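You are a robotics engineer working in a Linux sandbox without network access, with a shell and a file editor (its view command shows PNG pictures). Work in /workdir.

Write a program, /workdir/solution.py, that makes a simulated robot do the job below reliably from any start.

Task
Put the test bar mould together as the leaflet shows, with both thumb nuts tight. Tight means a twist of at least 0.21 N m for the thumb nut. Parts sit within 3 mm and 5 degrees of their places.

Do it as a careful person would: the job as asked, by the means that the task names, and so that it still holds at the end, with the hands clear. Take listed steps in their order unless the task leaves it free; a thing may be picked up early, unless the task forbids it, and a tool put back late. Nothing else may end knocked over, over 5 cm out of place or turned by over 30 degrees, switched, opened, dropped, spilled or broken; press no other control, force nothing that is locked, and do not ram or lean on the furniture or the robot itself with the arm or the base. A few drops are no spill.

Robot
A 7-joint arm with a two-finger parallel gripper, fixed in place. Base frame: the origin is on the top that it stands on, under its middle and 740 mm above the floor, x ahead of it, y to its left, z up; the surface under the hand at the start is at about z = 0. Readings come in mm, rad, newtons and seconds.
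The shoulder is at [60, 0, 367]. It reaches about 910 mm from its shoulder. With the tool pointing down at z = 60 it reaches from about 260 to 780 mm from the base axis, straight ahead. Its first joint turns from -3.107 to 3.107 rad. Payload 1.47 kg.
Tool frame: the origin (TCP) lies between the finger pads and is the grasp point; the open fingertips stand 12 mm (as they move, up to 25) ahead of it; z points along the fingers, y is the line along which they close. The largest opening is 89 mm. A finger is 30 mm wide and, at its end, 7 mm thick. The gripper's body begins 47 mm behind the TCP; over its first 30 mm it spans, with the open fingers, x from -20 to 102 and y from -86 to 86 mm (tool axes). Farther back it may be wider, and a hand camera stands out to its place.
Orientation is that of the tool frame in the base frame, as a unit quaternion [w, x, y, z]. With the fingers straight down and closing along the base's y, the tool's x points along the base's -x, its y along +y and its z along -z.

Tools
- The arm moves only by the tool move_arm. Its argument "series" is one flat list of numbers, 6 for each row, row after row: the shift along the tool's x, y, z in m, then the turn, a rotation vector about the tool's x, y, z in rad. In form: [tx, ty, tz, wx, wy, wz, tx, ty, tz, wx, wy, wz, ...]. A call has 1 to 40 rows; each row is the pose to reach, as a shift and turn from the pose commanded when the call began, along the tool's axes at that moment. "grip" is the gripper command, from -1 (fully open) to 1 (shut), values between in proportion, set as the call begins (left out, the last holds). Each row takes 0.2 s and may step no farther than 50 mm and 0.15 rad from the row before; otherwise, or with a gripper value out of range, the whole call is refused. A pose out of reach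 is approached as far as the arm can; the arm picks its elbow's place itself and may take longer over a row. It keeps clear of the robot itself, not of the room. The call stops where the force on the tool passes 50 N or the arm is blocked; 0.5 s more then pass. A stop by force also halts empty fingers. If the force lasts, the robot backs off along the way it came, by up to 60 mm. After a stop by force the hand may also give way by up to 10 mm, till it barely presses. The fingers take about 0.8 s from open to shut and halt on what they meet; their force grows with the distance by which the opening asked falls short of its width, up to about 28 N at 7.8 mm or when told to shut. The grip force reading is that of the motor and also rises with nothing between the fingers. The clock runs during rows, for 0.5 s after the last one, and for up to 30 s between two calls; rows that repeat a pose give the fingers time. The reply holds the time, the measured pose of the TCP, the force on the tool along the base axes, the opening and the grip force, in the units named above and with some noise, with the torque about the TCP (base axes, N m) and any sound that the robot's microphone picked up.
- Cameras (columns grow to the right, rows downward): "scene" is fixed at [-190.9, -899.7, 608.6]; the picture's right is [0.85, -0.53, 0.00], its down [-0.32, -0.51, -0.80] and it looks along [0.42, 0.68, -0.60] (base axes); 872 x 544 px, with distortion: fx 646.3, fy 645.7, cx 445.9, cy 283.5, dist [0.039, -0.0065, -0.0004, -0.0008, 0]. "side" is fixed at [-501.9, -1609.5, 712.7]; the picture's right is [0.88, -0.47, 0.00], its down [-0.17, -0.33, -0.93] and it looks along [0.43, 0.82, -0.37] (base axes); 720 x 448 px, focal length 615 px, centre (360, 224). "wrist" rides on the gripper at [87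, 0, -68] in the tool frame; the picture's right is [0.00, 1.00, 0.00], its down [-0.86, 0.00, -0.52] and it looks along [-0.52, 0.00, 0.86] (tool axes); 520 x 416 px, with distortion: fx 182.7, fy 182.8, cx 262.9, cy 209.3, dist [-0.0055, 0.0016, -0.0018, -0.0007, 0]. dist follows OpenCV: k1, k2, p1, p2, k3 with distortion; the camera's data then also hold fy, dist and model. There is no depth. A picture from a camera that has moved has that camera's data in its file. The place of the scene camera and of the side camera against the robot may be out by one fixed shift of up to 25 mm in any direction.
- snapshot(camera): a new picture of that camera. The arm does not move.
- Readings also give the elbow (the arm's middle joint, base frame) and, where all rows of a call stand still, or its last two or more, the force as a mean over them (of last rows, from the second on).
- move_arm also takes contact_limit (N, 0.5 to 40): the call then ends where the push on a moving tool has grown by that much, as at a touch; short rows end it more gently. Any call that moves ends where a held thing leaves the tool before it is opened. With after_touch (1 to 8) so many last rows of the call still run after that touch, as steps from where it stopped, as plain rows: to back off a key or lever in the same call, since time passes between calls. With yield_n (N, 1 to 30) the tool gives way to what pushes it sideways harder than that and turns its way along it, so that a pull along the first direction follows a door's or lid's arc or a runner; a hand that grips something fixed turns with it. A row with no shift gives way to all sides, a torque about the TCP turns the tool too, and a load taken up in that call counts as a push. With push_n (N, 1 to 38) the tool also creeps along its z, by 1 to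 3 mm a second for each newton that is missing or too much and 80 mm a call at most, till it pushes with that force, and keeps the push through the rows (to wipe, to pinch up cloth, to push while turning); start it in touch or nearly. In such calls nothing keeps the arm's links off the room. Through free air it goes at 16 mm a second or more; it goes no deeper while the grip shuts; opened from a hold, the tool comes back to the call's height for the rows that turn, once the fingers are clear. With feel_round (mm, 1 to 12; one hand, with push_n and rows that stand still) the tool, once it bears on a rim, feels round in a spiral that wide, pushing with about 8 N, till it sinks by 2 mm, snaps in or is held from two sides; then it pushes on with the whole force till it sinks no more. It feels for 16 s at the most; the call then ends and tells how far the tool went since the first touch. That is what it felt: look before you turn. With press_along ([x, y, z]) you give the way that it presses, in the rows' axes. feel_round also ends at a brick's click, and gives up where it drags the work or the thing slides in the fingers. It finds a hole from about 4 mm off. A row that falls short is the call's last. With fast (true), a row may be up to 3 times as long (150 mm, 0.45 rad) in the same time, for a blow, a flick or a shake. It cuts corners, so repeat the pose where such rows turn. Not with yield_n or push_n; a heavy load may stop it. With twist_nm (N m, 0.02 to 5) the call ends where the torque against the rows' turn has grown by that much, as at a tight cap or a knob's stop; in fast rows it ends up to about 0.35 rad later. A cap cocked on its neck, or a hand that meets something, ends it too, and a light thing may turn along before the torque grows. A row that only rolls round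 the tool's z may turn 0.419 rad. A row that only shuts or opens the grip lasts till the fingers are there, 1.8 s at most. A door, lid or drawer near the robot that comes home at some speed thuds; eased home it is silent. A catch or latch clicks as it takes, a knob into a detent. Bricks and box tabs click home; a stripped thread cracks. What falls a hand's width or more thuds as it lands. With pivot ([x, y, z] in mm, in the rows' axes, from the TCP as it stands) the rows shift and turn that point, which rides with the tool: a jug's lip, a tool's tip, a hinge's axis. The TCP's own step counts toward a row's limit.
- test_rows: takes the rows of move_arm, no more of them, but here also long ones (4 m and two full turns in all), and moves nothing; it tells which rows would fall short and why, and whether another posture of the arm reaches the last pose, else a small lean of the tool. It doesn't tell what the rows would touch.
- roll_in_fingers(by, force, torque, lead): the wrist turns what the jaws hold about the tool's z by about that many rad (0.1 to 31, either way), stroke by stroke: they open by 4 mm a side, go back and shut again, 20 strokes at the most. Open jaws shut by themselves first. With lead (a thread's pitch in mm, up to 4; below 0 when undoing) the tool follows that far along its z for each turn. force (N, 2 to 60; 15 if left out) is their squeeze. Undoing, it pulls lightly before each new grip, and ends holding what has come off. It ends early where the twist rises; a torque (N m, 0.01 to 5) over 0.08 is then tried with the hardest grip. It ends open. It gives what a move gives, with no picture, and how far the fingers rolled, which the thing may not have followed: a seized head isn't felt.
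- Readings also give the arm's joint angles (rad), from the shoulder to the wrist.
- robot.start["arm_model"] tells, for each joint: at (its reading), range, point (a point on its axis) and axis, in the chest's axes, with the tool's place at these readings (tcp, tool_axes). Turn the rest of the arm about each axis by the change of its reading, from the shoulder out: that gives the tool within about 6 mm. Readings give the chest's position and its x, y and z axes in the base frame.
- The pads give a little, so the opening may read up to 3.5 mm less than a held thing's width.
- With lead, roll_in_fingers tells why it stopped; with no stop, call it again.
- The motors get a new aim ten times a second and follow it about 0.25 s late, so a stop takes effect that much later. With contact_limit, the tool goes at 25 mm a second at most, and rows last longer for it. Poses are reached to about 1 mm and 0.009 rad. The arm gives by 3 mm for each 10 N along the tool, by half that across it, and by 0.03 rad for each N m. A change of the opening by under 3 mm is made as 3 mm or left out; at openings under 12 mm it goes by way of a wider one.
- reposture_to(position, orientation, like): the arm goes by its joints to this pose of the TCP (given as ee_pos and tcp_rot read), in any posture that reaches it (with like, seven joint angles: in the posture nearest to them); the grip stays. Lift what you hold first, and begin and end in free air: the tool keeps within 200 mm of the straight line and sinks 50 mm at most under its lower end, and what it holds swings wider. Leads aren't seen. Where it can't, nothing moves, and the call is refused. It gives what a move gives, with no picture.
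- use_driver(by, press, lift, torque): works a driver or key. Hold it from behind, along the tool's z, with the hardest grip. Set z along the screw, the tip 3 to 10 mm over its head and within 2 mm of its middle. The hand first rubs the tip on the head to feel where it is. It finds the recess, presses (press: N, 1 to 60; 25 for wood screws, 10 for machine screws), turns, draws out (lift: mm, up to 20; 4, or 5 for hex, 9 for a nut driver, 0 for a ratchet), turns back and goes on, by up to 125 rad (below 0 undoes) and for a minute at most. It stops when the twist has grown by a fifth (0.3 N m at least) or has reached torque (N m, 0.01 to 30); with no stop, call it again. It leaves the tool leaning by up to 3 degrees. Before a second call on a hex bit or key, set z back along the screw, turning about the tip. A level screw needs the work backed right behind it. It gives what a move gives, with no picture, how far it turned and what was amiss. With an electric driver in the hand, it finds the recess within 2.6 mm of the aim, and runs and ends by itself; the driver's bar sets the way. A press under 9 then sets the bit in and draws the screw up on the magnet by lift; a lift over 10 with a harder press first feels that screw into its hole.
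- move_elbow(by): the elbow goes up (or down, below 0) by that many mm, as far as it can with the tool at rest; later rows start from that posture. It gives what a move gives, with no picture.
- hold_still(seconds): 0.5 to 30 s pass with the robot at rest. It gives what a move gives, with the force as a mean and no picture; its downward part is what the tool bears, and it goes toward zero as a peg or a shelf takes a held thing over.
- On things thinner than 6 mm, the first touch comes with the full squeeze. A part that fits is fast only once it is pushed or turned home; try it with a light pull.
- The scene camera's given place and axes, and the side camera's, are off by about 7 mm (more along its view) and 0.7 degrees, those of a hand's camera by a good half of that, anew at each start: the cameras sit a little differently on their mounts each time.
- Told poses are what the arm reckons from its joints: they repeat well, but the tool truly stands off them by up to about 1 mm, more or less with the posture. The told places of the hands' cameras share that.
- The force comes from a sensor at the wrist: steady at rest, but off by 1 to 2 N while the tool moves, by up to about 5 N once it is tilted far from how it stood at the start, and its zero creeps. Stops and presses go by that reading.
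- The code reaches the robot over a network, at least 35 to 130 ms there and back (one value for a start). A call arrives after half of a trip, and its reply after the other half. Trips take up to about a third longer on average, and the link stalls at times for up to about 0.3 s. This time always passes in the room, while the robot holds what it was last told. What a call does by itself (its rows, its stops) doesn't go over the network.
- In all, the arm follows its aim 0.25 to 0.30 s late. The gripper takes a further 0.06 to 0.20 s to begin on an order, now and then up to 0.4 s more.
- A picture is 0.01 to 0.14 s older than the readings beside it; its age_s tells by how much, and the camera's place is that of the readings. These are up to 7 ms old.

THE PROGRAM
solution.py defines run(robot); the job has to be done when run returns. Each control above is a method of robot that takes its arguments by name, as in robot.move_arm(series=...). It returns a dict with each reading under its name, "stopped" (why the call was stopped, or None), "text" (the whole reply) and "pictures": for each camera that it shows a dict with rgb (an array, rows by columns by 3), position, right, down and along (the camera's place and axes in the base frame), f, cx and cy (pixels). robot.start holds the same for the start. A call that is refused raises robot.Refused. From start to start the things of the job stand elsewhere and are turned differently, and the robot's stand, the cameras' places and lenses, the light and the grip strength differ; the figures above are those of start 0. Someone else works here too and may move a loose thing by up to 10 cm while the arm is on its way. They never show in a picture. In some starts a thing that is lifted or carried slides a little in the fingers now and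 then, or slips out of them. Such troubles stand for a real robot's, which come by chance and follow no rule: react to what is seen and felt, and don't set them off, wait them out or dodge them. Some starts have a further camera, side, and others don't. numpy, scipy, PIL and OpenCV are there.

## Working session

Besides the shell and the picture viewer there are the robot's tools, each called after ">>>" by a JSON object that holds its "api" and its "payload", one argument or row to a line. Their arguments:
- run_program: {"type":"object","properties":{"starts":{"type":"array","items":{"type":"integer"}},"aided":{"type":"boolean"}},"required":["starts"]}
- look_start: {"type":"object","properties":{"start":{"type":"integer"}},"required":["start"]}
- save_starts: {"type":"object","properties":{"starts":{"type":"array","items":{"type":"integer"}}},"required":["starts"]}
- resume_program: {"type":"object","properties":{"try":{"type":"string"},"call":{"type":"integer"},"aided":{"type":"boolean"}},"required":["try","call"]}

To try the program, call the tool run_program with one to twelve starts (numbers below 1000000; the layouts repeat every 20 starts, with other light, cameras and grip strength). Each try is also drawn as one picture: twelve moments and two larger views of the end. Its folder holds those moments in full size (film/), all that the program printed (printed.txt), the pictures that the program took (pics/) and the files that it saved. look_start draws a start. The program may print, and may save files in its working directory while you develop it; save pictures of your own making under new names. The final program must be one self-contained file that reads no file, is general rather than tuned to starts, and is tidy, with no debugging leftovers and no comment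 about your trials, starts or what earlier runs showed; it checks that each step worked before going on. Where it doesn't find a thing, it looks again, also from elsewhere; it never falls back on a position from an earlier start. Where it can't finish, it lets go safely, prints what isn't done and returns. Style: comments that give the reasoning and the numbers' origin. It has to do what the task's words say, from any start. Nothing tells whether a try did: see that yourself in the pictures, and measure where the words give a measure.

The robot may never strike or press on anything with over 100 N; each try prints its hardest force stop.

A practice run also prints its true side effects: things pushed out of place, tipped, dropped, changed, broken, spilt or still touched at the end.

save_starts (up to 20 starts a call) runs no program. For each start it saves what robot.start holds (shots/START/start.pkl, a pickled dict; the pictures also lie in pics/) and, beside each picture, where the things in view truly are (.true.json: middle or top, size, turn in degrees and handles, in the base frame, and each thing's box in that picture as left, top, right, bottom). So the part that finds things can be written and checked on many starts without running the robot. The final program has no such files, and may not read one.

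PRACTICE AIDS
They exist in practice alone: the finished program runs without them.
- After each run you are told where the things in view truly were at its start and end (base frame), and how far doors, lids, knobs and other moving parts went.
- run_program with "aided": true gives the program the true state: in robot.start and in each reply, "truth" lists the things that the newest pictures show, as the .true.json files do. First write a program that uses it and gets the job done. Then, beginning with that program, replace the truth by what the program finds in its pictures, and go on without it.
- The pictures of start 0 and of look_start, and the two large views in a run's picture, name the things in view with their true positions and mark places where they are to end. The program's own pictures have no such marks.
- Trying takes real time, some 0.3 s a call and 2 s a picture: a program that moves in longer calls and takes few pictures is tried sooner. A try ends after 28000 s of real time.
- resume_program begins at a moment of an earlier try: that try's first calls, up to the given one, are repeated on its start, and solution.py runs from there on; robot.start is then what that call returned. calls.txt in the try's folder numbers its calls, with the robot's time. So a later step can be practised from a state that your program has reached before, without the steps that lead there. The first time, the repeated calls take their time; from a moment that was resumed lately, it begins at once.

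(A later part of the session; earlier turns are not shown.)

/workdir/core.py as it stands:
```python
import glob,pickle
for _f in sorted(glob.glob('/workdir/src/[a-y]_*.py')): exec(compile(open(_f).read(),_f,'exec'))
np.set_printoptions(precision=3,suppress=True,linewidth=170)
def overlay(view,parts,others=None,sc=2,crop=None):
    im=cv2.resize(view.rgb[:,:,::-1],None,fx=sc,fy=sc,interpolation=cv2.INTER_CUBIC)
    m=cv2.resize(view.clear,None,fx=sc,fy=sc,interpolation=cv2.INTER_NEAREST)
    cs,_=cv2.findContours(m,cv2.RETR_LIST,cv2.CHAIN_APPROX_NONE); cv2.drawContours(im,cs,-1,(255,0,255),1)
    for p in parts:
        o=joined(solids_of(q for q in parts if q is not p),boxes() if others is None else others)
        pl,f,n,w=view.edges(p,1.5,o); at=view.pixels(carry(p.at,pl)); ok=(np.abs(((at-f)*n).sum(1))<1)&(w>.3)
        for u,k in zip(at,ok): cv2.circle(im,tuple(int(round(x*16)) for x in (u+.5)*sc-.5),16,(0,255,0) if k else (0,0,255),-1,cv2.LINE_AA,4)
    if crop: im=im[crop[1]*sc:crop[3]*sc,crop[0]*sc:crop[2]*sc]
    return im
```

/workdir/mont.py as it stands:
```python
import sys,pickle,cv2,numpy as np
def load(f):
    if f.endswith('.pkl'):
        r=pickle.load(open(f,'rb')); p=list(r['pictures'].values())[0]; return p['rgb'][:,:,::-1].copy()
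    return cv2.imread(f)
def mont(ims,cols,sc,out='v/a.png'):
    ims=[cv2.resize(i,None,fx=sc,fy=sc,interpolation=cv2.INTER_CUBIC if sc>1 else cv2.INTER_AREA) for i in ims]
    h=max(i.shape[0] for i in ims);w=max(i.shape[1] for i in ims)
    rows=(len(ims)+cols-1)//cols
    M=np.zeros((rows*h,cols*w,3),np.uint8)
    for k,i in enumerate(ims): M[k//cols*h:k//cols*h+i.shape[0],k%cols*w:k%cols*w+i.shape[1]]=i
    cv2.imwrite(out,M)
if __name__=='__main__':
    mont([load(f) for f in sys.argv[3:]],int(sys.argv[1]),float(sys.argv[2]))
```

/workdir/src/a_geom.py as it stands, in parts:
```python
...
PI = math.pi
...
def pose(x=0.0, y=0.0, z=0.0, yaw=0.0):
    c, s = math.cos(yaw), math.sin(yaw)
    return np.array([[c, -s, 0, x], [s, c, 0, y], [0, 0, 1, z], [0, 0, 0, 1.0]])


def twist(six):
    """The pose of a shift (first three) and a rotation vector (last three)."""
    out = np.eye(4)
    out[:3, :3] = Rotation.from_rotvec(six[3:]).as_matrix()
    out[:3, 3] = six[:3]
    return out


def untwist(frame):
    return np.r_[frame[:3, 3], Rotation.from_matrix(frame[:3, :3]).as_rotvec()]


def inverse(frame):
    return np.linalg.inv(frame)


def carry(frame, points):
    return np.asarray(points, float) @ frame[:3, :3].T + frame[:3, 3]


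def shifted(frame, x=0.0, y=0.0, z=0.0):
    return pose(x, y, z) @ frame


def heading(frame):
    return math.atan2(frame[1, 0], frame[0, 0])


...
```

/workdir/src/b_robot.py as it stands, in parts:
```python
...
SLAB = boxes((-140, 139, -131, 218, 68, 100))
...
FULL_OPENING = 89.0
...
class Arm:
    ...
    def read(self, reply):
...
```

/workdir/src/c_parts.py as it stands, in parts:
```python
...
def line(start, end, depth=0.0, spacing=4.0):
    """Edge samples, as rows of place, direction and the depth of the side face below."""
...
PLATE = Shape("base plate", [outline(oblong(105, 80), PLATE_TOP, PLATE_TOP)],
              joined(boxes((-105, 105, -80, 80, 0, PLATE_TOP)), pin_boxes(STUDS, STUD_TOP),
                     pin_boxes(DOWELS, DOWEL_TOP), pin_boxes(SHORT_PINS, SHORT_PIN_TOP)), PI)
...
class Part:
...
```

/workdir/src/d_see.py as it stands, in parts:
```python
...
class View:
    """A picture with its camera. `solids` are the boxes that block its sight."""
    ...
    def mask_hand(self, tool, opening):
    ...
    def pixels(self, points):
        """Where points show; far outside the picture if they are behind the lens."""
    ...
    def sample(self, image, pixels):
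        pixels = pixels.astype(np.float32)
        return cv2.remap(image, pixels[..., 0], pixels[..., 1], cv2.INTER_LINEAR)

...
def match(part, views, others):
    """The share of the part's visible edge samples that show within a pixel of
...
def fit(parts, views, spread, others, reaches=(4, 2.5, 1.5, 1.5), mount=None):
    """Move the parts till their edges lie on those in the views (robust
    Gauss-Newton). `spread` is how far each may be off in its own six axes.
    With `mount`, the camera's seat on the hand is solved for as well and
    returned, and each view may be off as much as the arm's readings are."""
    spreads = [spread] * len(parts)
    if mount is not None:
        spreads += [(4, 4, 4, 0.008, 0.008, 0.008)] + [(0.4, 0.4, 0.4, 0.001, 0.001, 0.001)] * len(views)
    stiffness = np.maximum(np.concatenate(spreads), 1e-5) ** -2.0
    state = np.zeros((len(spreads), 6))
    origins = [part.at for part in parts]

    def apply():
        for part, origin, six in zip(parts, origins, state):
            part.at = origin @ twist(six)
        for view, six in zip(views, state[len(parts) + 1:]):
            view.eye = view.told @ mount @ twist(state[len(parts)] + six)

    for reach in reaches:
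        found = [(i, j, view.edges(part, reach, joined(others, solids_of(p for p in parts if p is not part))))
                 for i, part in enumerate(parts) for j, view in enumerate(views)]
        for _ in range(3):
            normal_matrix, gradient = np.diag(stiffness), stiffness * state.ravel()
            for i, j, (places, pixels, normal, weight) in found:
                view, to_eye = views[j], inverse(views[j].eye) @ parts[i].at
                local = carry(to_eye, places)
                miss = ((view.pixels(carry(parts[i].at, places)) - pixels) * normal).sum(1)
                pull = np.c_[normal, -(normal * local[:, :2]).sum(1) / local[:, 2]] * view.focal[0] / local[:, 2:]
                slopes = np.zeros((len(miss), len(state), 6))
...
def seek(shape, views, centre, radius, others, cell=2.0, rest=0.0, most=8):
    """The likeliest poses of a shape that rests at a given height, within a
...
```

View /workdir/v/a.png

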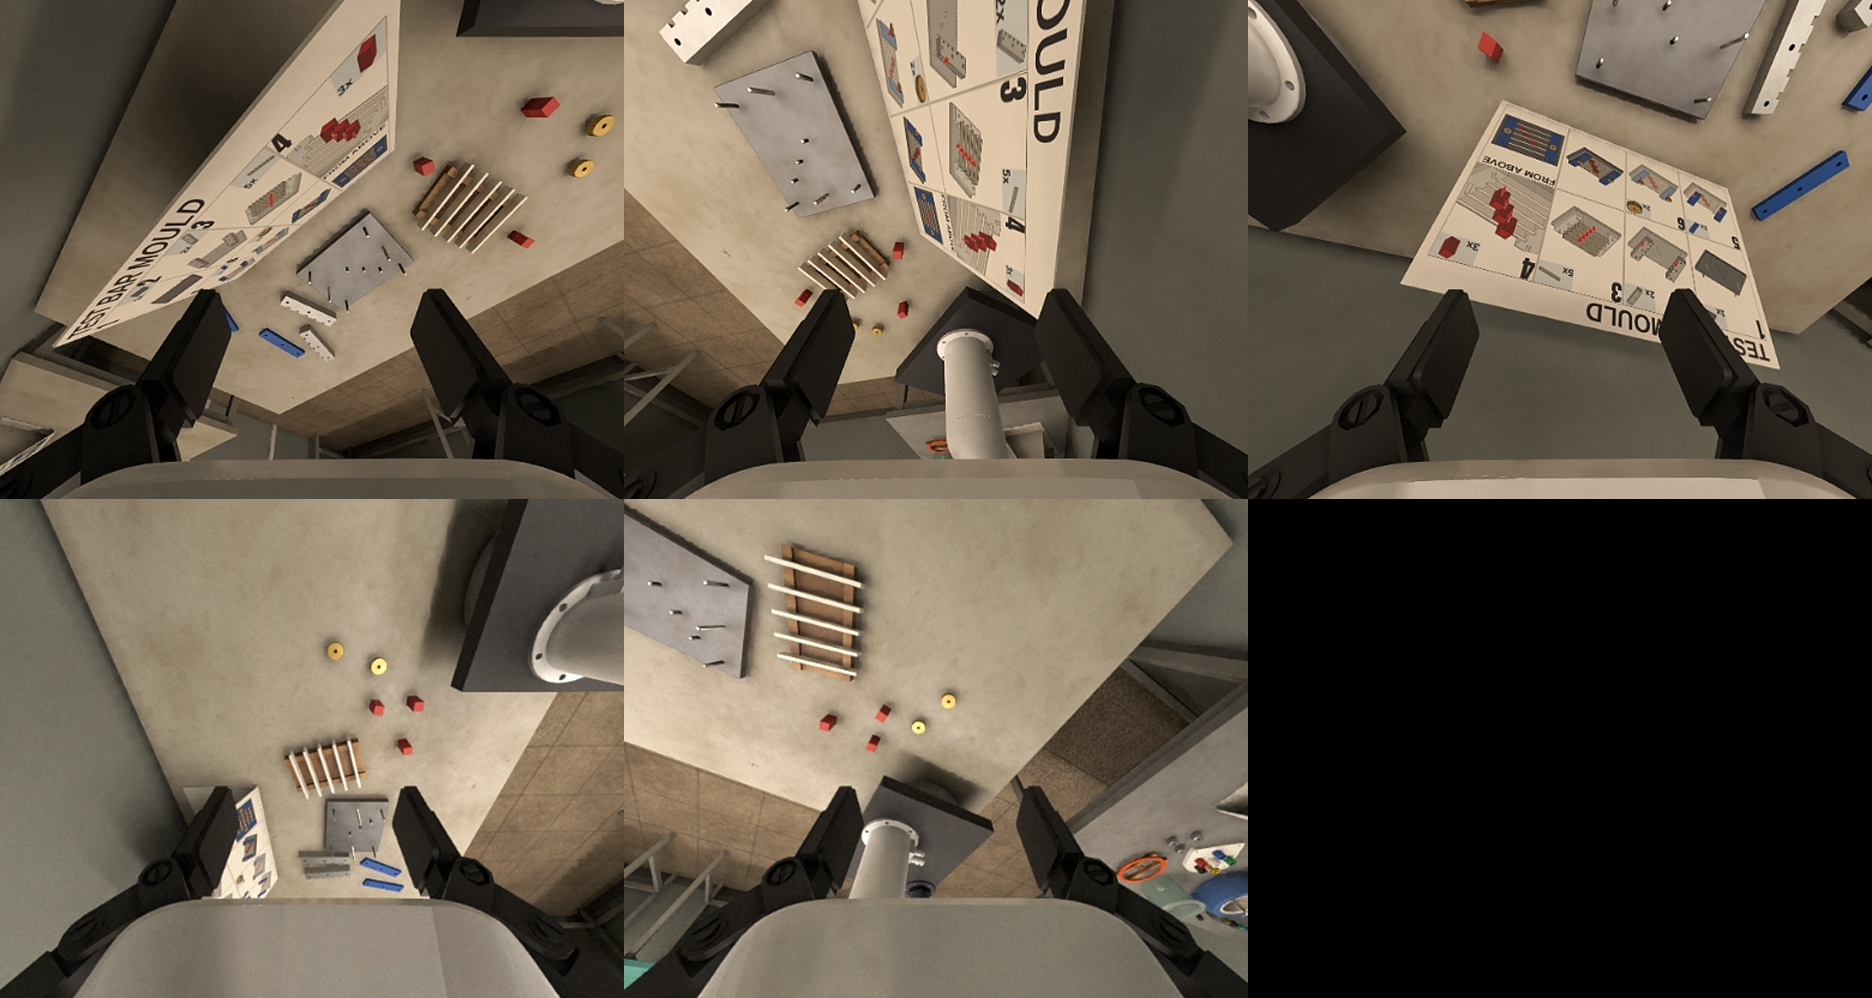

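```bash
cd /workdir; python3 - <<'E'
s=open('src/d_see.py').read()
s=s.replace('''    for reach in reaches:
        found''','''    apply()
    for reach in reaches:
        found''')
open('src/d_see.py','w').write(s)
E
cat >> core.py <<'E'
import json,os
NOM=np.eye(4); NOM[:3,:3]=np.array([[0,1,0],[-0.8563,0,-0.5165],[-0.5165,0,0.8563]]).T; NOM[:3,3]=[86.6,0,-68]
def load_view(png,opening=89,mount=None):
    p=json.load(open(png[:-4]+'.json')); p['rgb']=cv2.imread(png)[:,:,::-1].copy(); v=View(p)
    if mount is not None: v.eye=v.told@mount
    if 'wrist' in png: v.mask_hand(v.told@inverse(NOM),opening)
    return v
def wrist_files(run): return sorted(glob.glob(run+'/pics/*_wrist.png'),key=lambda f:int(os.path.basename(f).split('_')[0]))[1:]
def show(a): return '(%.1f,%.1f,%.1f|%.1f)'%(*a[:3,3],math.degrees(heading(a)))
E
cat > t3.py <<'E'
from core import *
import sys,time
for run in sys.argv[1:]:
    V=[load_view(f) for f in wrist_files(run)[:3]]; t=time.time(); out=[]
    C=[c for v in V for c in seek(PLATE,[v],v.tool[:2,3],500,SLAB,3,most=3)]
    for at,s in C:
        p=Part(PLATE,at); m=fit([p],V,(15,15,0,0,0,.1),SLAB,(7,5,4,2.5,1.5),np.eye(4)); sh,n=match(p,V,SLAB)
        out.append((round(sh*n/(n+60),2),round(float(sh),2),n,round(float(s),2),show(p.at),untwist(m).round(3).tolist()))
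    print(run,round(time.time()-t,1))
    for o in sorted(out)[::-1][:5]: print('  ',o)
E
python3 t3.py runs/007_start*
```

```text
runs/007_start0 1.0
   (np.float32(0.79), 0.94, 312, 0.64, '(242.0,-249.1,-0.0|90.1)', [3.276, -1.19, -5.501, -0.003, 0.001, -0.001])
   (np.float32(0.78), 0.93, 322, 0.44, '(241.8,-249.0,-0.0|90.1)', [3.653, -2.072, -5.48, -0.004, 0.001, -0.001])
   (np.float32(0.78), 0.93, 321, 0.66, '(241.9,-249.2,-0.0|90.0)', [3.582, -1.87, -5.411, -0.004, 0.001, -0.001])
   (np.float32(0.51), 0.61, 302, 0.41, '(532.9,-423.9,0.0|87.3)', [7.034, -6.16, 1.706, -0.008, -0.003, -0.005])
   (np.float32(0.47), 0.59, 228, 0.42, '(241.0,-199.8,-0.0|90.2)', [3.196, 2.993, -2.491, 0.006, 0.0, -0.001])
runs/007_start19 1.2
   (np.float64(0.64), 0.99, 109, 0.52, '(29.6,3.1,-0.0|90.2)', [-0.123, 0.073, -0.447, -0.004, 0.001, 0.001])
   (np.float32(0.56), 0.67, 306, 0.61, '(507.5,-221.7,-0.0|135.3)', [-2.877, 5.578, -0.663, 0.026, 0.023, 0.014])
   (np.float32(0.54), 0.63, 346, 0.5, '(504.0,-203.2,0.0|135.2)', [1.646, 8.109, 6.406, -0.004, -0.004, -0.003])
   (np.float32(0.46), 0.52, 455, 0.46, '(394.1,-322.4,-0.0|135.1)', [4.346, 4.771, -0.918, -0.003, -0.003, -0.004])
   (np.float32(0.42), 0.49, 355, 0.54, '(495.0,-205.9,0.0|135.2)', [-2.564, -7.974, 0.014, -0.01, 0.006, 0.005])
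runs/007_start5 1.1
   (np.float64(0.64), 0.79, 262, 0.51, '(-228.8,-427.3,0.0|0.0)', [0.917, 1.245, 19.89, 0.001, 0.0, -0.001])
   (np.float64(0.58), 0.7, 287, 0.54, '(-221.5,-428.5,-0.0|90.0)', [1.449, 6.989, -5.713, -0.006, 0.0, -0.001])
   (np.float32(0.58), 0.7, 288, 0.61, '(537.0,-248.8,0.0|-179.8)', [-0.839, 2.917, 4.943, 0.01, 0.006, 0.004])
   (np.float64(0.56), 0.69, 266, 0.53, '(-281.4,-436.7,-0.0|89.8)', [1.816, -0.225, -9.603, -0.003, 0.0, -0.001])
   (np.float64(0.53), 0.63, 332, 0.54, '(-206.6,-336.0,0.0|89.7)', [-2.149, -2.888, 4.922, 0.001, 0.004, 0.004])
```

```bash
cd /workdir; cat > t4.py <<'E'
from core import *
import mont
ims=[]
for run,at in (('runs/007_start19',pose(502,-205,0,math.radians(135))),('runs/007_start5',pose(540,-249,0,PI))):
    V=[load_view(f) for f in wrist_files(run)[:5]]
    p=Part(PLATE,at); m=fit([p],V,(1,1,0,0,0,.01),SLAB,(7,5,4,2.5,1.5),np.eye(4)); print(show(p.at),untwist(m),match(p,V,SLAB))
    for v in (V[:3] if '19' in run else V[1:2]+V[3:5]):
        c=v.pixels(p.at[:3,3]); c=np.clip(c,[100,90],[420,326]).astype(int)
        ims.append(overlay(v,[p],SLAB,3,(c[0]-100,c[1]-90,c[0]+100,c[1]+90)))
mont.mont(ims,3,1)
E
python3 t4.py
```

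```text
(502.2,-207.0,0.0|136.0) [ 3.124  4.946  6.901  0.007  0.01  -0.016] (np.float32(0.6820015), 346)
(547.3,-244.6,-0.0|-179.6) [-6.352  1.613 -6.932 -0.004  0.012  0.   ] (np.float32(0.7110307), 653)
```

View /workdir/v/a.png

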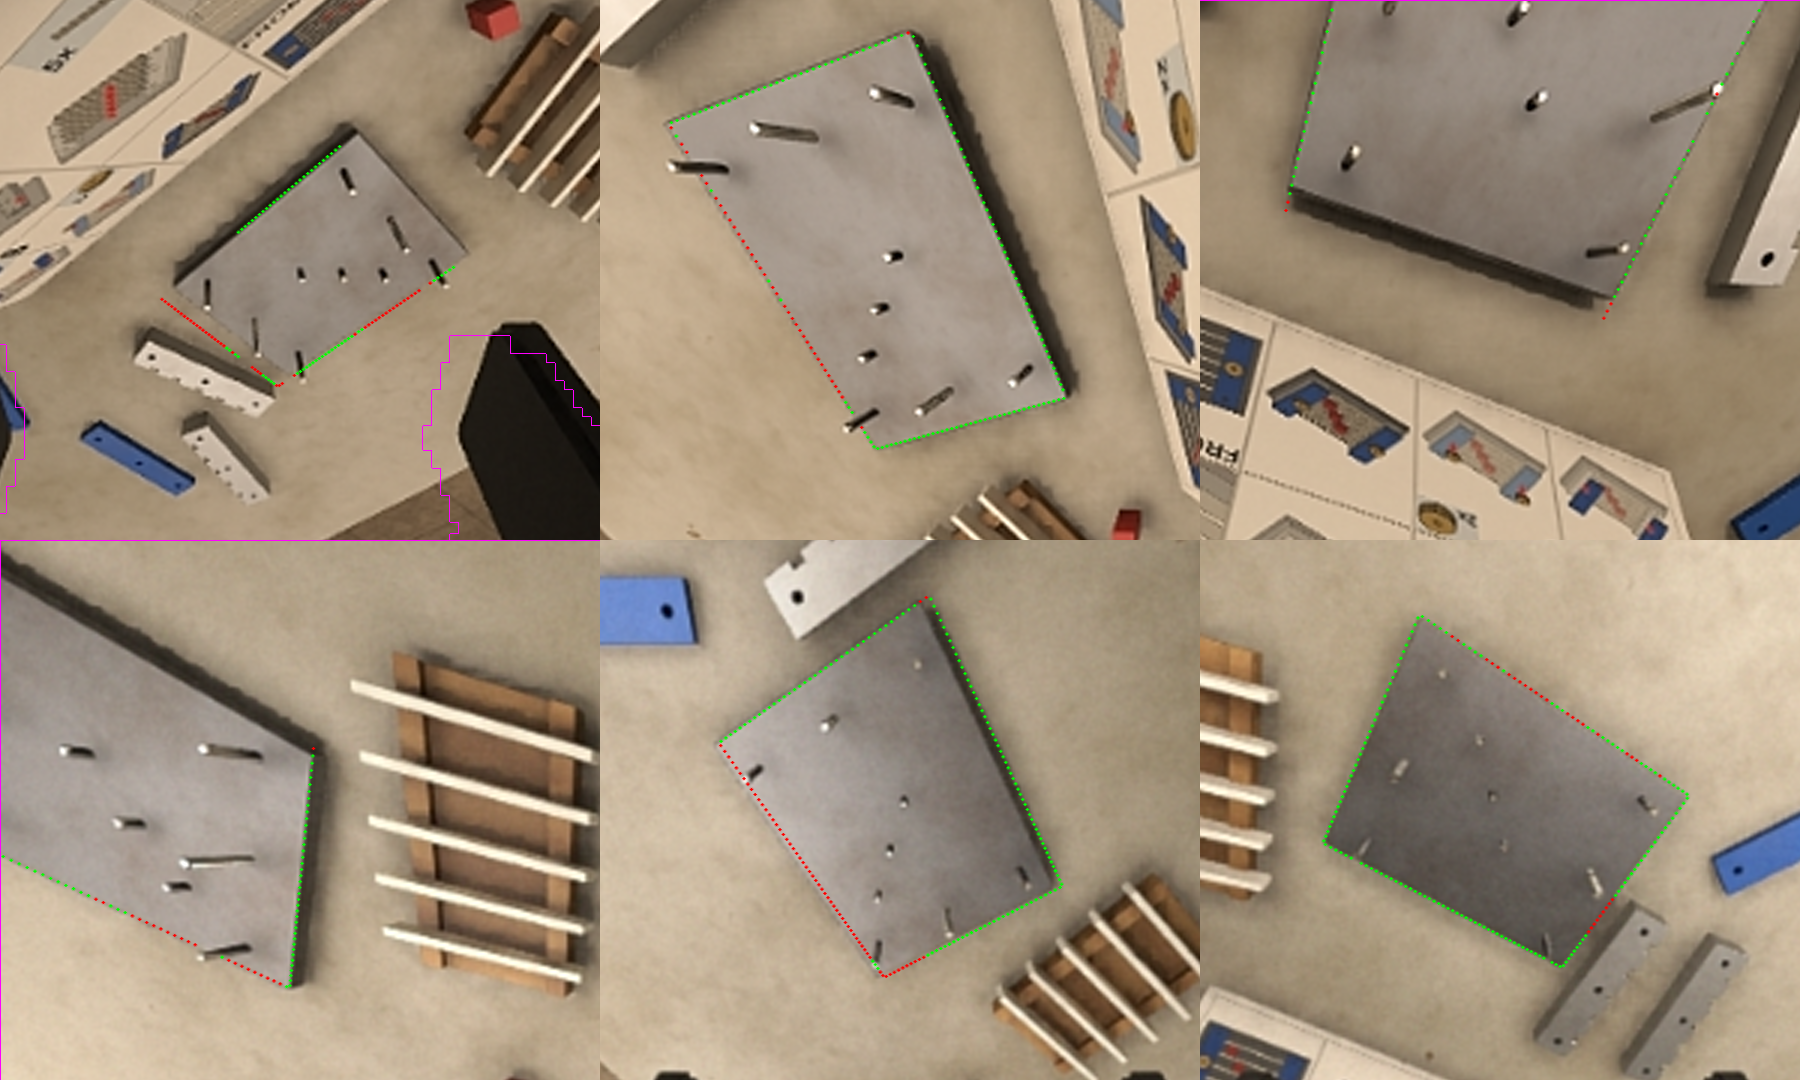

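```bash
cd /workdir; cat > t5.py <<'E'
from core import *
import mont
P,V,F=pickle.load(open('t1.pkl','rb'))
m=twist([-1.5,-1.7,-1.0,.005,.005,0])
G=np.max([v.rgb for v in V],0); v=V[0]; v.eye=NOM@m
im=cv2.resize((255*(G[:,:,::-1]/255.)**.6).astype(np.uint8),None,fx=7,fy=7,interpolation=cv2.INTER_CUBIC)
def dr(a,b,c): 
    p=(v.pixels(np.array([a,b],float))+.5)*7-.5; cv2.line(im,*[tuple(int(x) for x in q) for q in p],c,1,cv2.LINE_AA)
for s in (-1,1):
    h=44.4*s; o=51.4*s
    dr((-15,h,12),(15,h,12),(0,255,0)); dr((15,h,12),(15,o,12),(0,255,0)); dr((-15,h,12),(-15,h,-20),(0,255,255)); dr((15,h,12),(15,h,-20),(0,0,255)); dr((15,o,12),(15,o,-10),(255,255,0))
mont.mont([im[230*7:370*7,100*7:220*7],im[230*7:370*7,310*7:430*7]],2,1)
E
python3 t5.py
```

```text
(no output)
```

View /workdir/v/a.png

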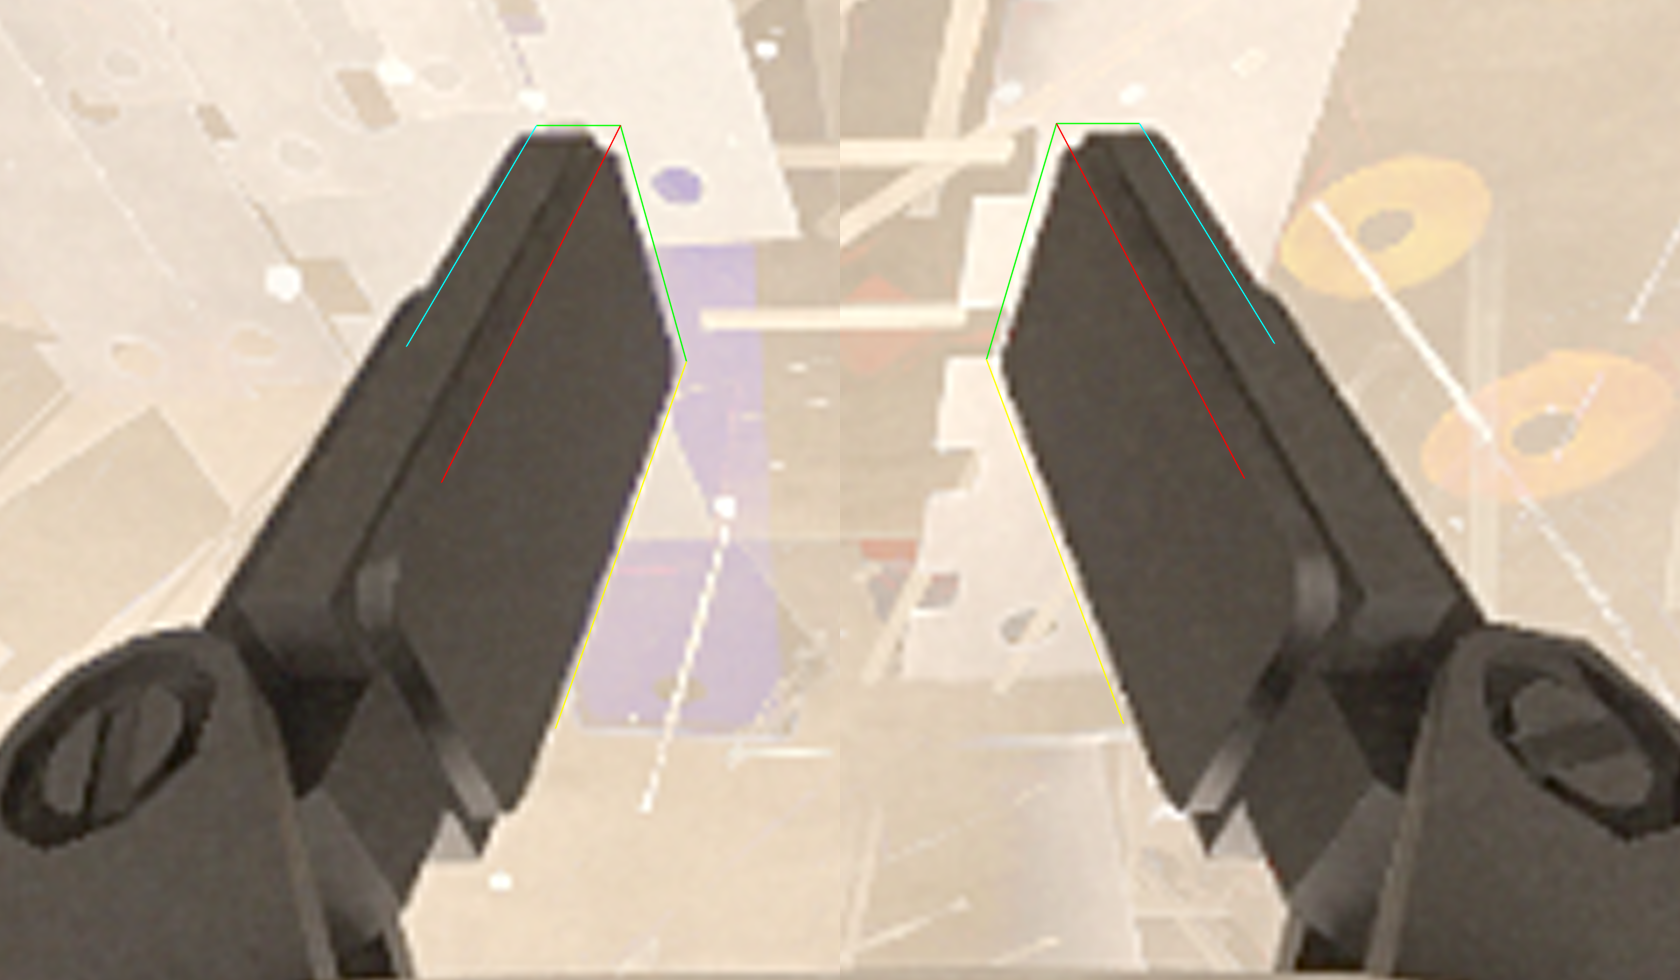

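```bash
cd /workdir; cat >> src/d_see.py <<'E'


def mount_by_fingers(views):
    """A first guess at how far the camera sits off its told place: the shift
    that lays the outline of the open, black fingers on that in the pictures."""
    half = FULL_OPENING / 2
    rims = [((-12, half, 11), (12, half, 11), (0, 0, 1)), ((-14, half, 8), (-14, half, -20), (-1, 0, 0)),
            ((15, half + 3, 11.5), (15, half + 7, 11.5), (0, 0, 1)), ((15, half + 8, 9), (15, half + 8, -4), (0, 1, 0))]
    rim = np.vstack([np.c_[np.linspace(a, b, 6), np.tile(out, (6, 1))] for a, b, out in rims])
    rim = np.vstack([rim, rim * [1, -1, 1, 1, -1, 1]])
    view = views[0]
    # The fingers are the only thing that is dark in every picture.
    lightness = np.max([v.image[..., 0] for v in views], 0)
    shift = np.zeros(3)
    for step in (1.5, 0.3):
        shifts = shift + step * np.array(list(itertools.product(range(-9, 10), repeat=3)))
        outside, inside = (view.sample(lightness, view.pixels(
            carry(view.tool, rim[:, :3] + side * (0.6 + step / 2) * rim[:, 3:])
            - (shifts @ view.told[:3, :3].T)[:, None])) for side in (1, -1))
        shift = shifts[(outside - inside).sum(1).argmax()]
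    return pose(*shift)
E
cat > t3.py <<'E'
from core import *
import sys,time
for run in sys.argv[1:]:
    V=[load_view(f) for f in wrist_files(run)[:3]]; t=time.time(); out=[]
    m0=mount_by_fingers(V); print(run,m0[:3,3],time.time()-t)
    V=[load_view(f,89,m0) for f in wrist_files(run)[:3]]
    C=seek(PLATE,V,V[0].tool[:2,3],500,SLAB,3,most=6)
    for at,s in C:
        p=Part(PLATE,at); m=fit([p],V,(15,15,0,0,0,.1),SLAB,(4,2.5,1.5,1.5),m0); sh,n=match(p,V,SLAB)
        print('  ',round(float(sh),2),n,round(float(s),2),show(at),show(p.at),untwist(m).round(3).tolist())
E
python3 t3.py runs/007_start* runs/003_start7
```

```text
runs/007_start0 [ 2.4 -0.9 -5.7] 0.1924455165863037
   0.92 322 0.66 (243.2,-249.0,0.0|91.0) (242.0,-249.1,0.0|90.1) [3.944, -2.184, -5.824, -0.005, 0.0, -0.001]
   0.45 274 0.47 (282.2,69.0,0.0|0.0) (277.5,54.8,0.0|1.3) [2.939, -1.186, 4.136, 0.005, 0.001, 0.0]
   0.61 301 0.47 (543.2,-429.0,0.0|84.9) (536.6,-427.1,0.0|87.2) [5.771, -2.953, -1.877, -0.006, -0.002, -0.002]
   0.43 269 0.47 (282.2,42.0,0.0|0.0) (278.0,38.9,-0.0|0.7) [6.242, -2.744, -7.404, -0.002, -0.002, -0.002]
   0.63 25 0.45 (69.2,-3.0,0.0|0.0) (66.3,0.8,0.0|-0.9) [2.359, -1.31, -5.677, 0.001, -0.0, 0.0]
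   0.68 32 0.45 (96.2,21.0,0.0|89.0) (91.1,25.8,0.0|88.7) [2.711, -0.904, -5.518, 0.0, 0.001, 0.001]
runs/007_start19 [-2.4  3.9 10.2] 0.12885737419128418
   0.96 122 0.52 (4.9,-16.8,0.0|0.0) (4.6,-19.7,0.0|0.2) [-0.913, 3.713, 10.816, -0.003, 0.002, 0.001]
   0.69 112 0.52 (31.9,4.2,0.0|89.0) (32.1,5.3,-0.0|90.1) [-2.494, 3.627, 9.952, -0.002, 0.001, 0.001]
   0.7 349 0.51 (502.9,-205.8,0.0|135.5) (503.8,-203.6,-0.0|135.0) [-1.015, 8.698, 8.117, -0.003, 0.001, 0.0]
   0.48 330 0.45 (523.9,-223.8,0.0|135.5) (521.3,-229.1,0.0|135.1) [-0.8, 0.176, 8.41, -0.004, 0.006, 0.003]
   1.0 29 0.41 (31.9,82.2,0.0|89.0) (29.8,82.2,0.0|90.3) [-0.728, 3.787, 10.239, -0.001, 0.003, 0.002]
   1.0 3 0.41 (34.9,181.2,0.0|89.0) (34.9,180.8,-0.0|89.1) [-2.413, 4.263, 9.645, -0.003, -0.001, -0.0]
runs/007_start5 [ 0.   1.5 -9.3] 0.12493419647216797
   0.78 287 0.62 (549.5,-244.4,0.0|0.0) (542.3,-246.6,0.0|0.2) [1.866, -4.825, -0.986, -0.01, -0.001, -0.001]
   0.63 325 0.5 (540.5,-403.4,0.0|0.0) (543.2,-404.3,-0.0|1.0) [2.378, 1.85, -14.922, 0.001, 0.002, 0.0]
   0.71 281 0.49 (-212.5,-433.4,0.0|91.0) (-219.8,-432.7,-0.0|90.0) [2.351, 4.168, -8.663, -0.004, -0.001, -0.002]
   0.73 249 0.48 (-281.5,-433.4,0.0|91.0) (-283.6,-435.8,-0.0|89.9) [3.528, 1.784, -9.598, -0.003, -0.001, -0.002]
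   0.69 74 0.47 (30.5,-10.4,0.0|0.0) (39.9,-10.8,-0.0|0.3) [0.568, 1.878, -9.246, -0.001, 0.001, -0.0]
   0.59 299 0.47 (573.5,-400.4,0.0|0.0) (560.8,-400.6,0.0|1.0) [-0.283, -2.231, 4.064, -0.005, 0.003, 0.002]
runs/003_start7 [-1.2 -2.4  0. ] 0.1257612705230713
   0.93 339 0.69 (242.5,53.4,0.0|91.0) (237.3,52.3,-0.0|90.4) [-1.198, -2.487, -0.514, -0.004, 0.003, -0.001]
   0.48 315 0.51 (239.5,89.4,0.0|91.0) (239.3,91.3,0.0|90.3) [-1.058, -2.861, 0.761, -0.0, -0.007, 0.001]
   0.55 312 0.47 (239.5,119.4,0.0|93.0) (233.8,120.4,0.0|92.9) [-1.144, -3.392, 1.255, -0.014, -0.007, 0.004]
   0.75 226 0.47 (80.5,41.4,0.0|91.0) (75.6,41.4,-0.0|90.4) [-1.177, -1.674, -1.825, -0.005, -0.002, 0.001]
   0.4 351 0.46 (239.5,26.4,0.0|89.0) (239.7,25.1,0.0|90.3) [-1.254, -2.614, 0.356, 0.001, 0.001, 0.0]
   0.51 299 0.42 (176.5,299.4,0.0|4.0) (174.8,300.8,-0.0|4.6) [-1.103, -2.222, -0.409, -0.001, -0.003, -0.004]
```

```bash
cd /workdir; sed -i 's/(4, 4, 4, 0.008, 0.008, 0.008)/(0.8, 0.8, 0.8, 0.006, 0.006, 0.006)/' src/d_see.py; cat > t4.py <<'E'
from core import *
import mont
ims=[]
for run,at in (('runs/007_start19',pose(502,-205,0,math.radians(135))),('runs/007_start5',pose(546,-245,0,PI))):
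    V=[load_view(f) for f in wrist_files(run)[:3]]; m0=mount_by_fingers(V)
    V=[load_view(f,89,m0) for f in wrist_files(run)[:5]]
    p=Part(PLATE,at); m=fit([p],V,(3,3,0,0,0,.01),SLAB,(4,2.5,1.5,1.5),m0); print(show(p.at),untwist(m),match(p,V,SLAB))
    for v in (V[:3] if '19' in run else V[1:2]+V[3:5]):
        c=v.pixels(p.at[:3,3]); c=np.clip(c,[100,90],[420,326]).astype(int)
        ims.append(overlay(v,[p],SLAB,3,(c[0]-100,c[1]-90,c[0]+100,c[1]+90)))
mont.mont(ims,3,1)
E
python3 t4.py
```

```text
(503.2,-203.3,-0.0|135.2) [-1.321  5.609  8.437 -0.008  0.002 -0.002] (np.float32(0.71492845), 353)
(548.7,-244.4,0.0|-179.6) [-1.383  1.945 -8.612 -0.005  0.004 -0.005] (np.float32(0.6981671), 654)
```

View /workdir/v/a.png

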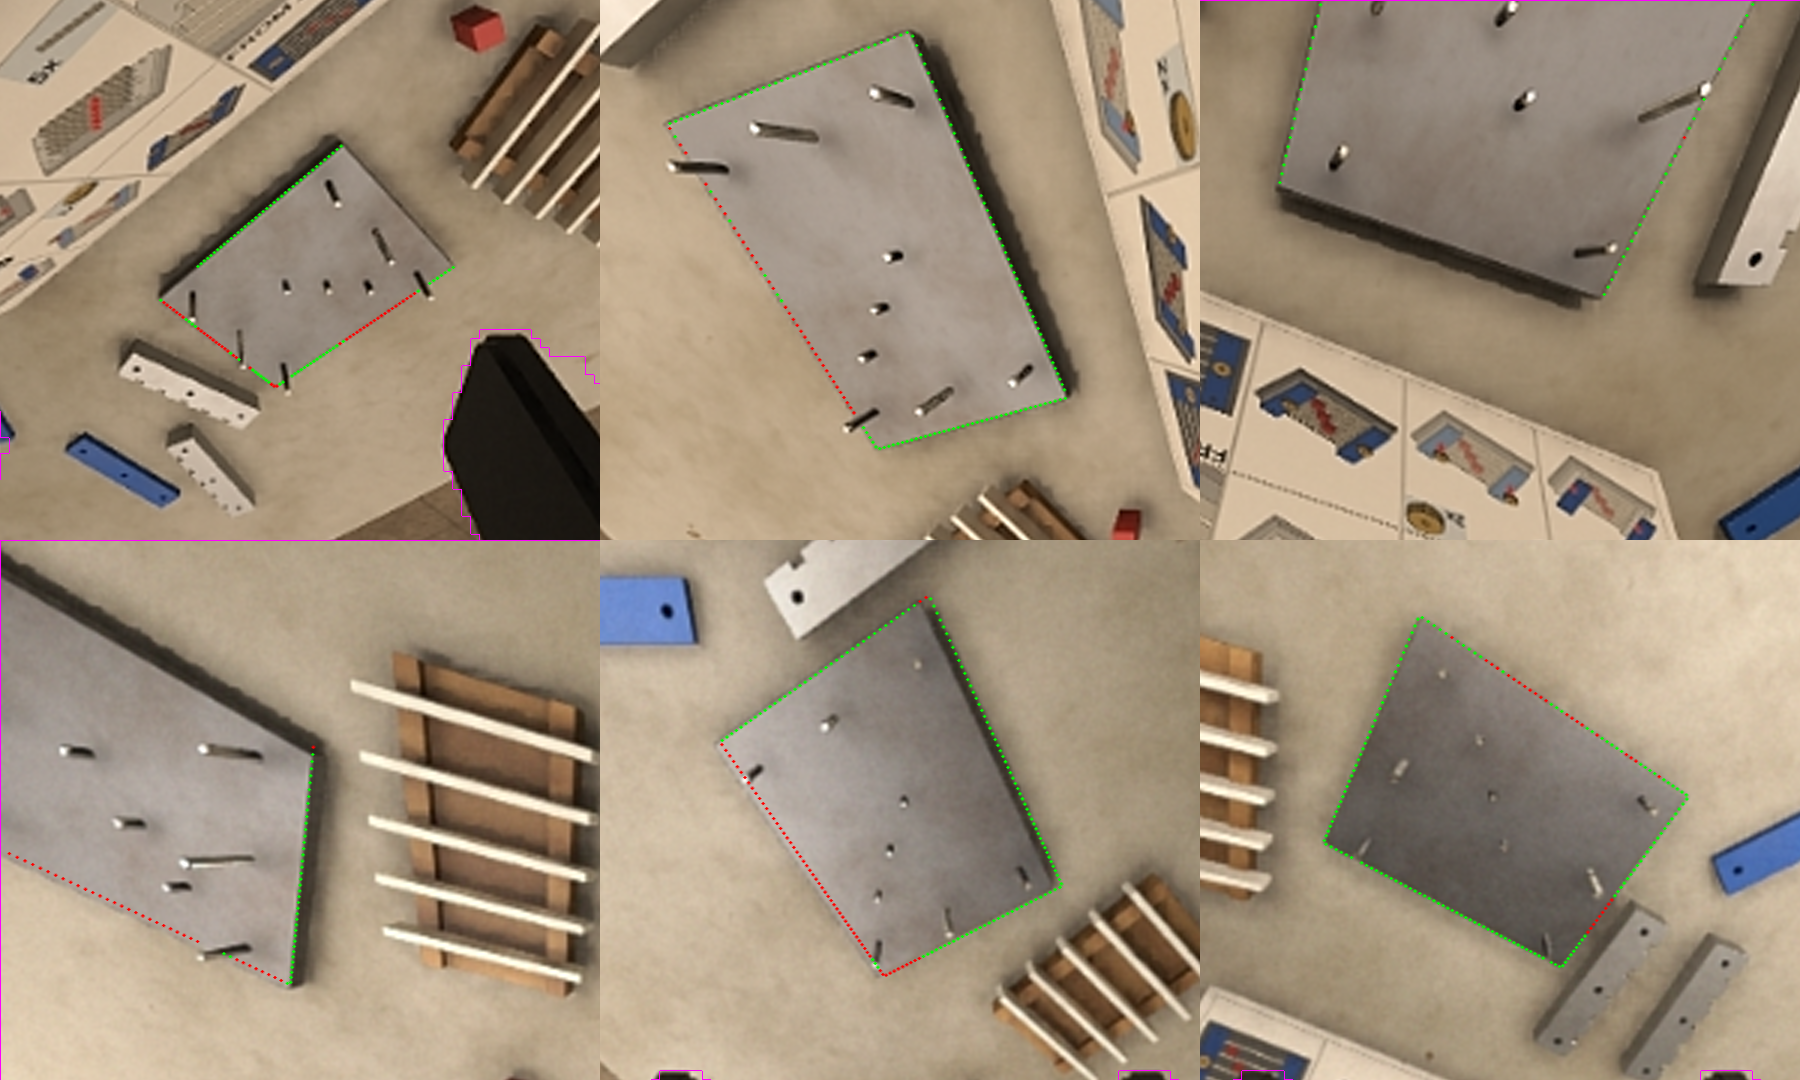

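```bash
cd /workdir; python3 - <<'E'
import json,collections,pickle
S=collections.defaultdict(lambda:collections.defaultdict(list))
for i in range(20):
    for c in ['scene','wrist','side']:
        for t in json.load(open(f'shots/{i}/pics/000_{c}.true.json'))['things']:
            k=(tuple(t['size']),tuple(t['foot_top_z']))
            if i not in S[t['name']][k]: S[t['name']][k].append(i)
for n in S: print(n,dict(S[n]))
for i in (0,5,7,19):
    p=pickle.load(open(f'shots/{i}/start.pkl','rb'))['pictures']['wrist']; print(i,p['f'],p['fy'],p['cx'],p['cy'],p['dist'])
E
cat > t4.py <<'E'
from core import *
import mont
ims=[]
for run,at,n in (('runs/007_start19',pose(502,-205,0,math.radians(135)),3),('runs/007_start5',pose(546,-245,0,PI),5),('runs/007_start0',pose(240,-250,0,-PI/2),5)):
    V=[load_view(f) for f in wrist_files(run)[:3]]; m0=mount_by_fingers(V)
    V=[load_view(f,89,m0) for f in wrist_files(run)[:n]]
    for z in (0,4,8):
        p=Part(PLATE,shifted(at,z=z)); m=fit([p],V,(3,3,10,0,0,.01),SLAB,(4,2.5,1.5,1.5),m0); print(show(p.at),untwist(m),match(p,V,SLAB))
E
python3 t4.py
```

```text
slotted end bar {((34.0, 150.0, 22.0), (0.0, 22.0)): [0, 1, 2, 3, 4, 5, 6, 7, 8, 9, 10, 11, 12, 13, 14, 15, 16, 17, 18, 19]}
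clamp strap {((34.0, 150.0, 10.0), (0.0, 10.0)): [0, 1, 2, 3, 4, 5, 6, 7, 8, 9, 10, 11, 12, 13, 14, 15, 16, 17, 18, 19]}
divider strip {((130.0, 6.0, 22.0), (12.0, 34.0)): [0, 1, 2, 3, 4, 5, 6, 7, 8, 9, 10, 11, 12, 13, 14, 15, 16, 17, 18, 19]}
stop block {((18.0, 18.0, 38.0), (0.0, 38.0)): [0, 1, 2, 3, 4, 5, 6, 7, 8, 9, 10, 11, 12, 13, 14, 15, 16, 17, 18, 19]}
thumb nut {((28.0, 28.0, 18.0), (0.0, 18.0)): [0, 1, 2, 3, 4, 5, 6, 7, 8, 9, 10, 11, 12, 13, 14, 15, 16, 17, 18, 19]}
mould base plate {((210.0, 160.0, 65.0), (0.0, 65.0)): [0, 2, 3, 4, 6, 8, 11, 12, 13, 14, 16, 17, 18, 19]}
divider holder {((100.0, 170.0, 19.0), (0.0, 19.0)): [0, 1, 3, 5, 6, 7, 8, 9, 10, 13, 15, 18]}
leaflet {((420.0, 193.0, 265.0), (0.0, 265.0)): [1, 2, 4, 7, 10, 11, 14, 16, 17, 19]}
0 182.7 182.8 262.9 209.3 [-0.0055  0.0016 -0.0018 -0.0007  0.    ]
5 182.7 182.8 262.9 209.3 [-0.0055  0.0016 -0.0018 -0.0007  0.    ]
7 182.7 182.8 262.9 209.3 [-0.0055  0.0016 -0.0018 -0.0007  0.    ]
19 182.7 182.8 262.9 209.3 [-0.0055  0.0016 -0.0018 -0.0007  0.    ]
(503.6,-203.6,-4.2|135.1) [-1.74   4.499 10.54  -0.007  0.003 -0.   ] (np.float32(0.70283806), 351)
(503.6,-203.6,-4.1|135.1) [-1.736  4.521 10.524 -0.007  0.003 -0.   ] (np.float32(0.70605606), 351)
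(503.6,-203.6,-4.1|135.1) [-1.714  4.553 10.514 -0.007  0.003 -0.   ] (np.float32(0.70669556), 351)
(548.6,-244.4,0.6|-179.6) [-1.425  2.061 -8.928 -0.005  0.004 -0.005] (np.float32(0.699832), 654)
(548.6,-244.4,0.7|-179.6) [-1.443  2.077 -8.948 -0.005  0.004 -0.005] (np.float32(0.69986695), 654)
(548.6,-244.4,0.8|-179.6) [-1.462  2.097 -8.965 -0.005  0.004 -0.005] (np.float32(0.69874626), 654)
(242.1,-248.7,0.2|-89.8) [ 2.498 -0.99  -5.945 -0.002  0.002 -0.002] (np.float32(0.7473651), 674)
(242.0,-248.7,0.3|-89.8) [ 2.504 -1.007 -5.98  -0.002  0.002 -0.002] (np.float32(0.74600214), 675)
(242.1,-248.7,0.3|-89.8) [ 2.511 -0.974 -5.99  -0.002  0.002 -0.002] (np.float32(0.74738765), 674)
```

```bash
cd /workdir; cat > t4.py <<'E'
from core import *
import mont
ims=[]
for run,at,n in (('runs/007_start19',pose(502,-205,0,math.radians(135)),3),('runs/007_start5',pose(548,-245,0,PI),5),('runs/007_start0',pose(240,-250,0,-PI/2),5)):
    V=[load_view(f) for f in wrist_files(run)[:3]]; m0=mount_by_fingers(V)
    V=[load_view(f,89,m0) for f in wrist_files(run)[:n]]
    for k,v in enumerate(V):
        p=Part(PLATE,at); fit([p],[v],(5,5,15,0,0,.01),SLAB,(5,4,4,2.5,1.5)); print(run,k,show(p.at),match(p,[v],SLAB))
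        if (run[-2:],k) in (('19',1),('t5',3),('t0',3)):
            c=v.pixels(p.at[:3,3]); c=np.clip(c,[85,85],[435,331]).astype(int)
            ims.append(overlay(v,[p],SLAB,6,(c[0]-85,c[1]-85,c[0]+85,c[1]+85)))
mont.mont(ims[:2],2,1)
E
python3 t4.py
```

```text
runs/007_start19 0 (497.5,-204.8,-3.9|134.8) (np.float32(0.56157225), 121)
runs/007_start19 1 (507.6,-205.9,-4.0|135.0) (np.float32(0.7597711), 178)
runs/007_start19 2 (500.4,-203.4,-2.5|135.5) (np.float32(0.8300227), 52)
runs/007_start5 0 (541.2,-248.3,4.4|-179.6) (np.float32(0.7833401), 176)
runs/007_start5 1 (548.6,-244.8,4.2|-179.8) (np.float32(0.68207765), 78)
runs/007_start5 2 (548.7,-244.7,3.4|-179.9) (np.float32(0.92180246), 33)
runs/007_start5 3 (550.3,-247.6,-2.6|180.0) (np.float32(0.66960984), 184)
runs/007_start5 4 (548.4,-239.7,0.7|-179.9) (np.float32(0.74658877), 182)
runs/007_start0 0 (241.5,-250.5,-1.0|-89.9) (np.float32(0.992126), 127)
runs/007_start0 1 (243.8,-249.6,-0.0|-90.0) (np.float32(0.9848801), 93)
runs/007_start0 2 (240.4,-247.4,3.0|-89.9) (np.float32(0.78370786), 90)
runs/007_start0 3 (242.9,-248.5,-2.6|-90.1) (np.float32(0.59629095), 182)
runs/007_start0 4 (242.3,-248.0,2.1|-89.8) (np.float32(0.58142877), 184)
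```

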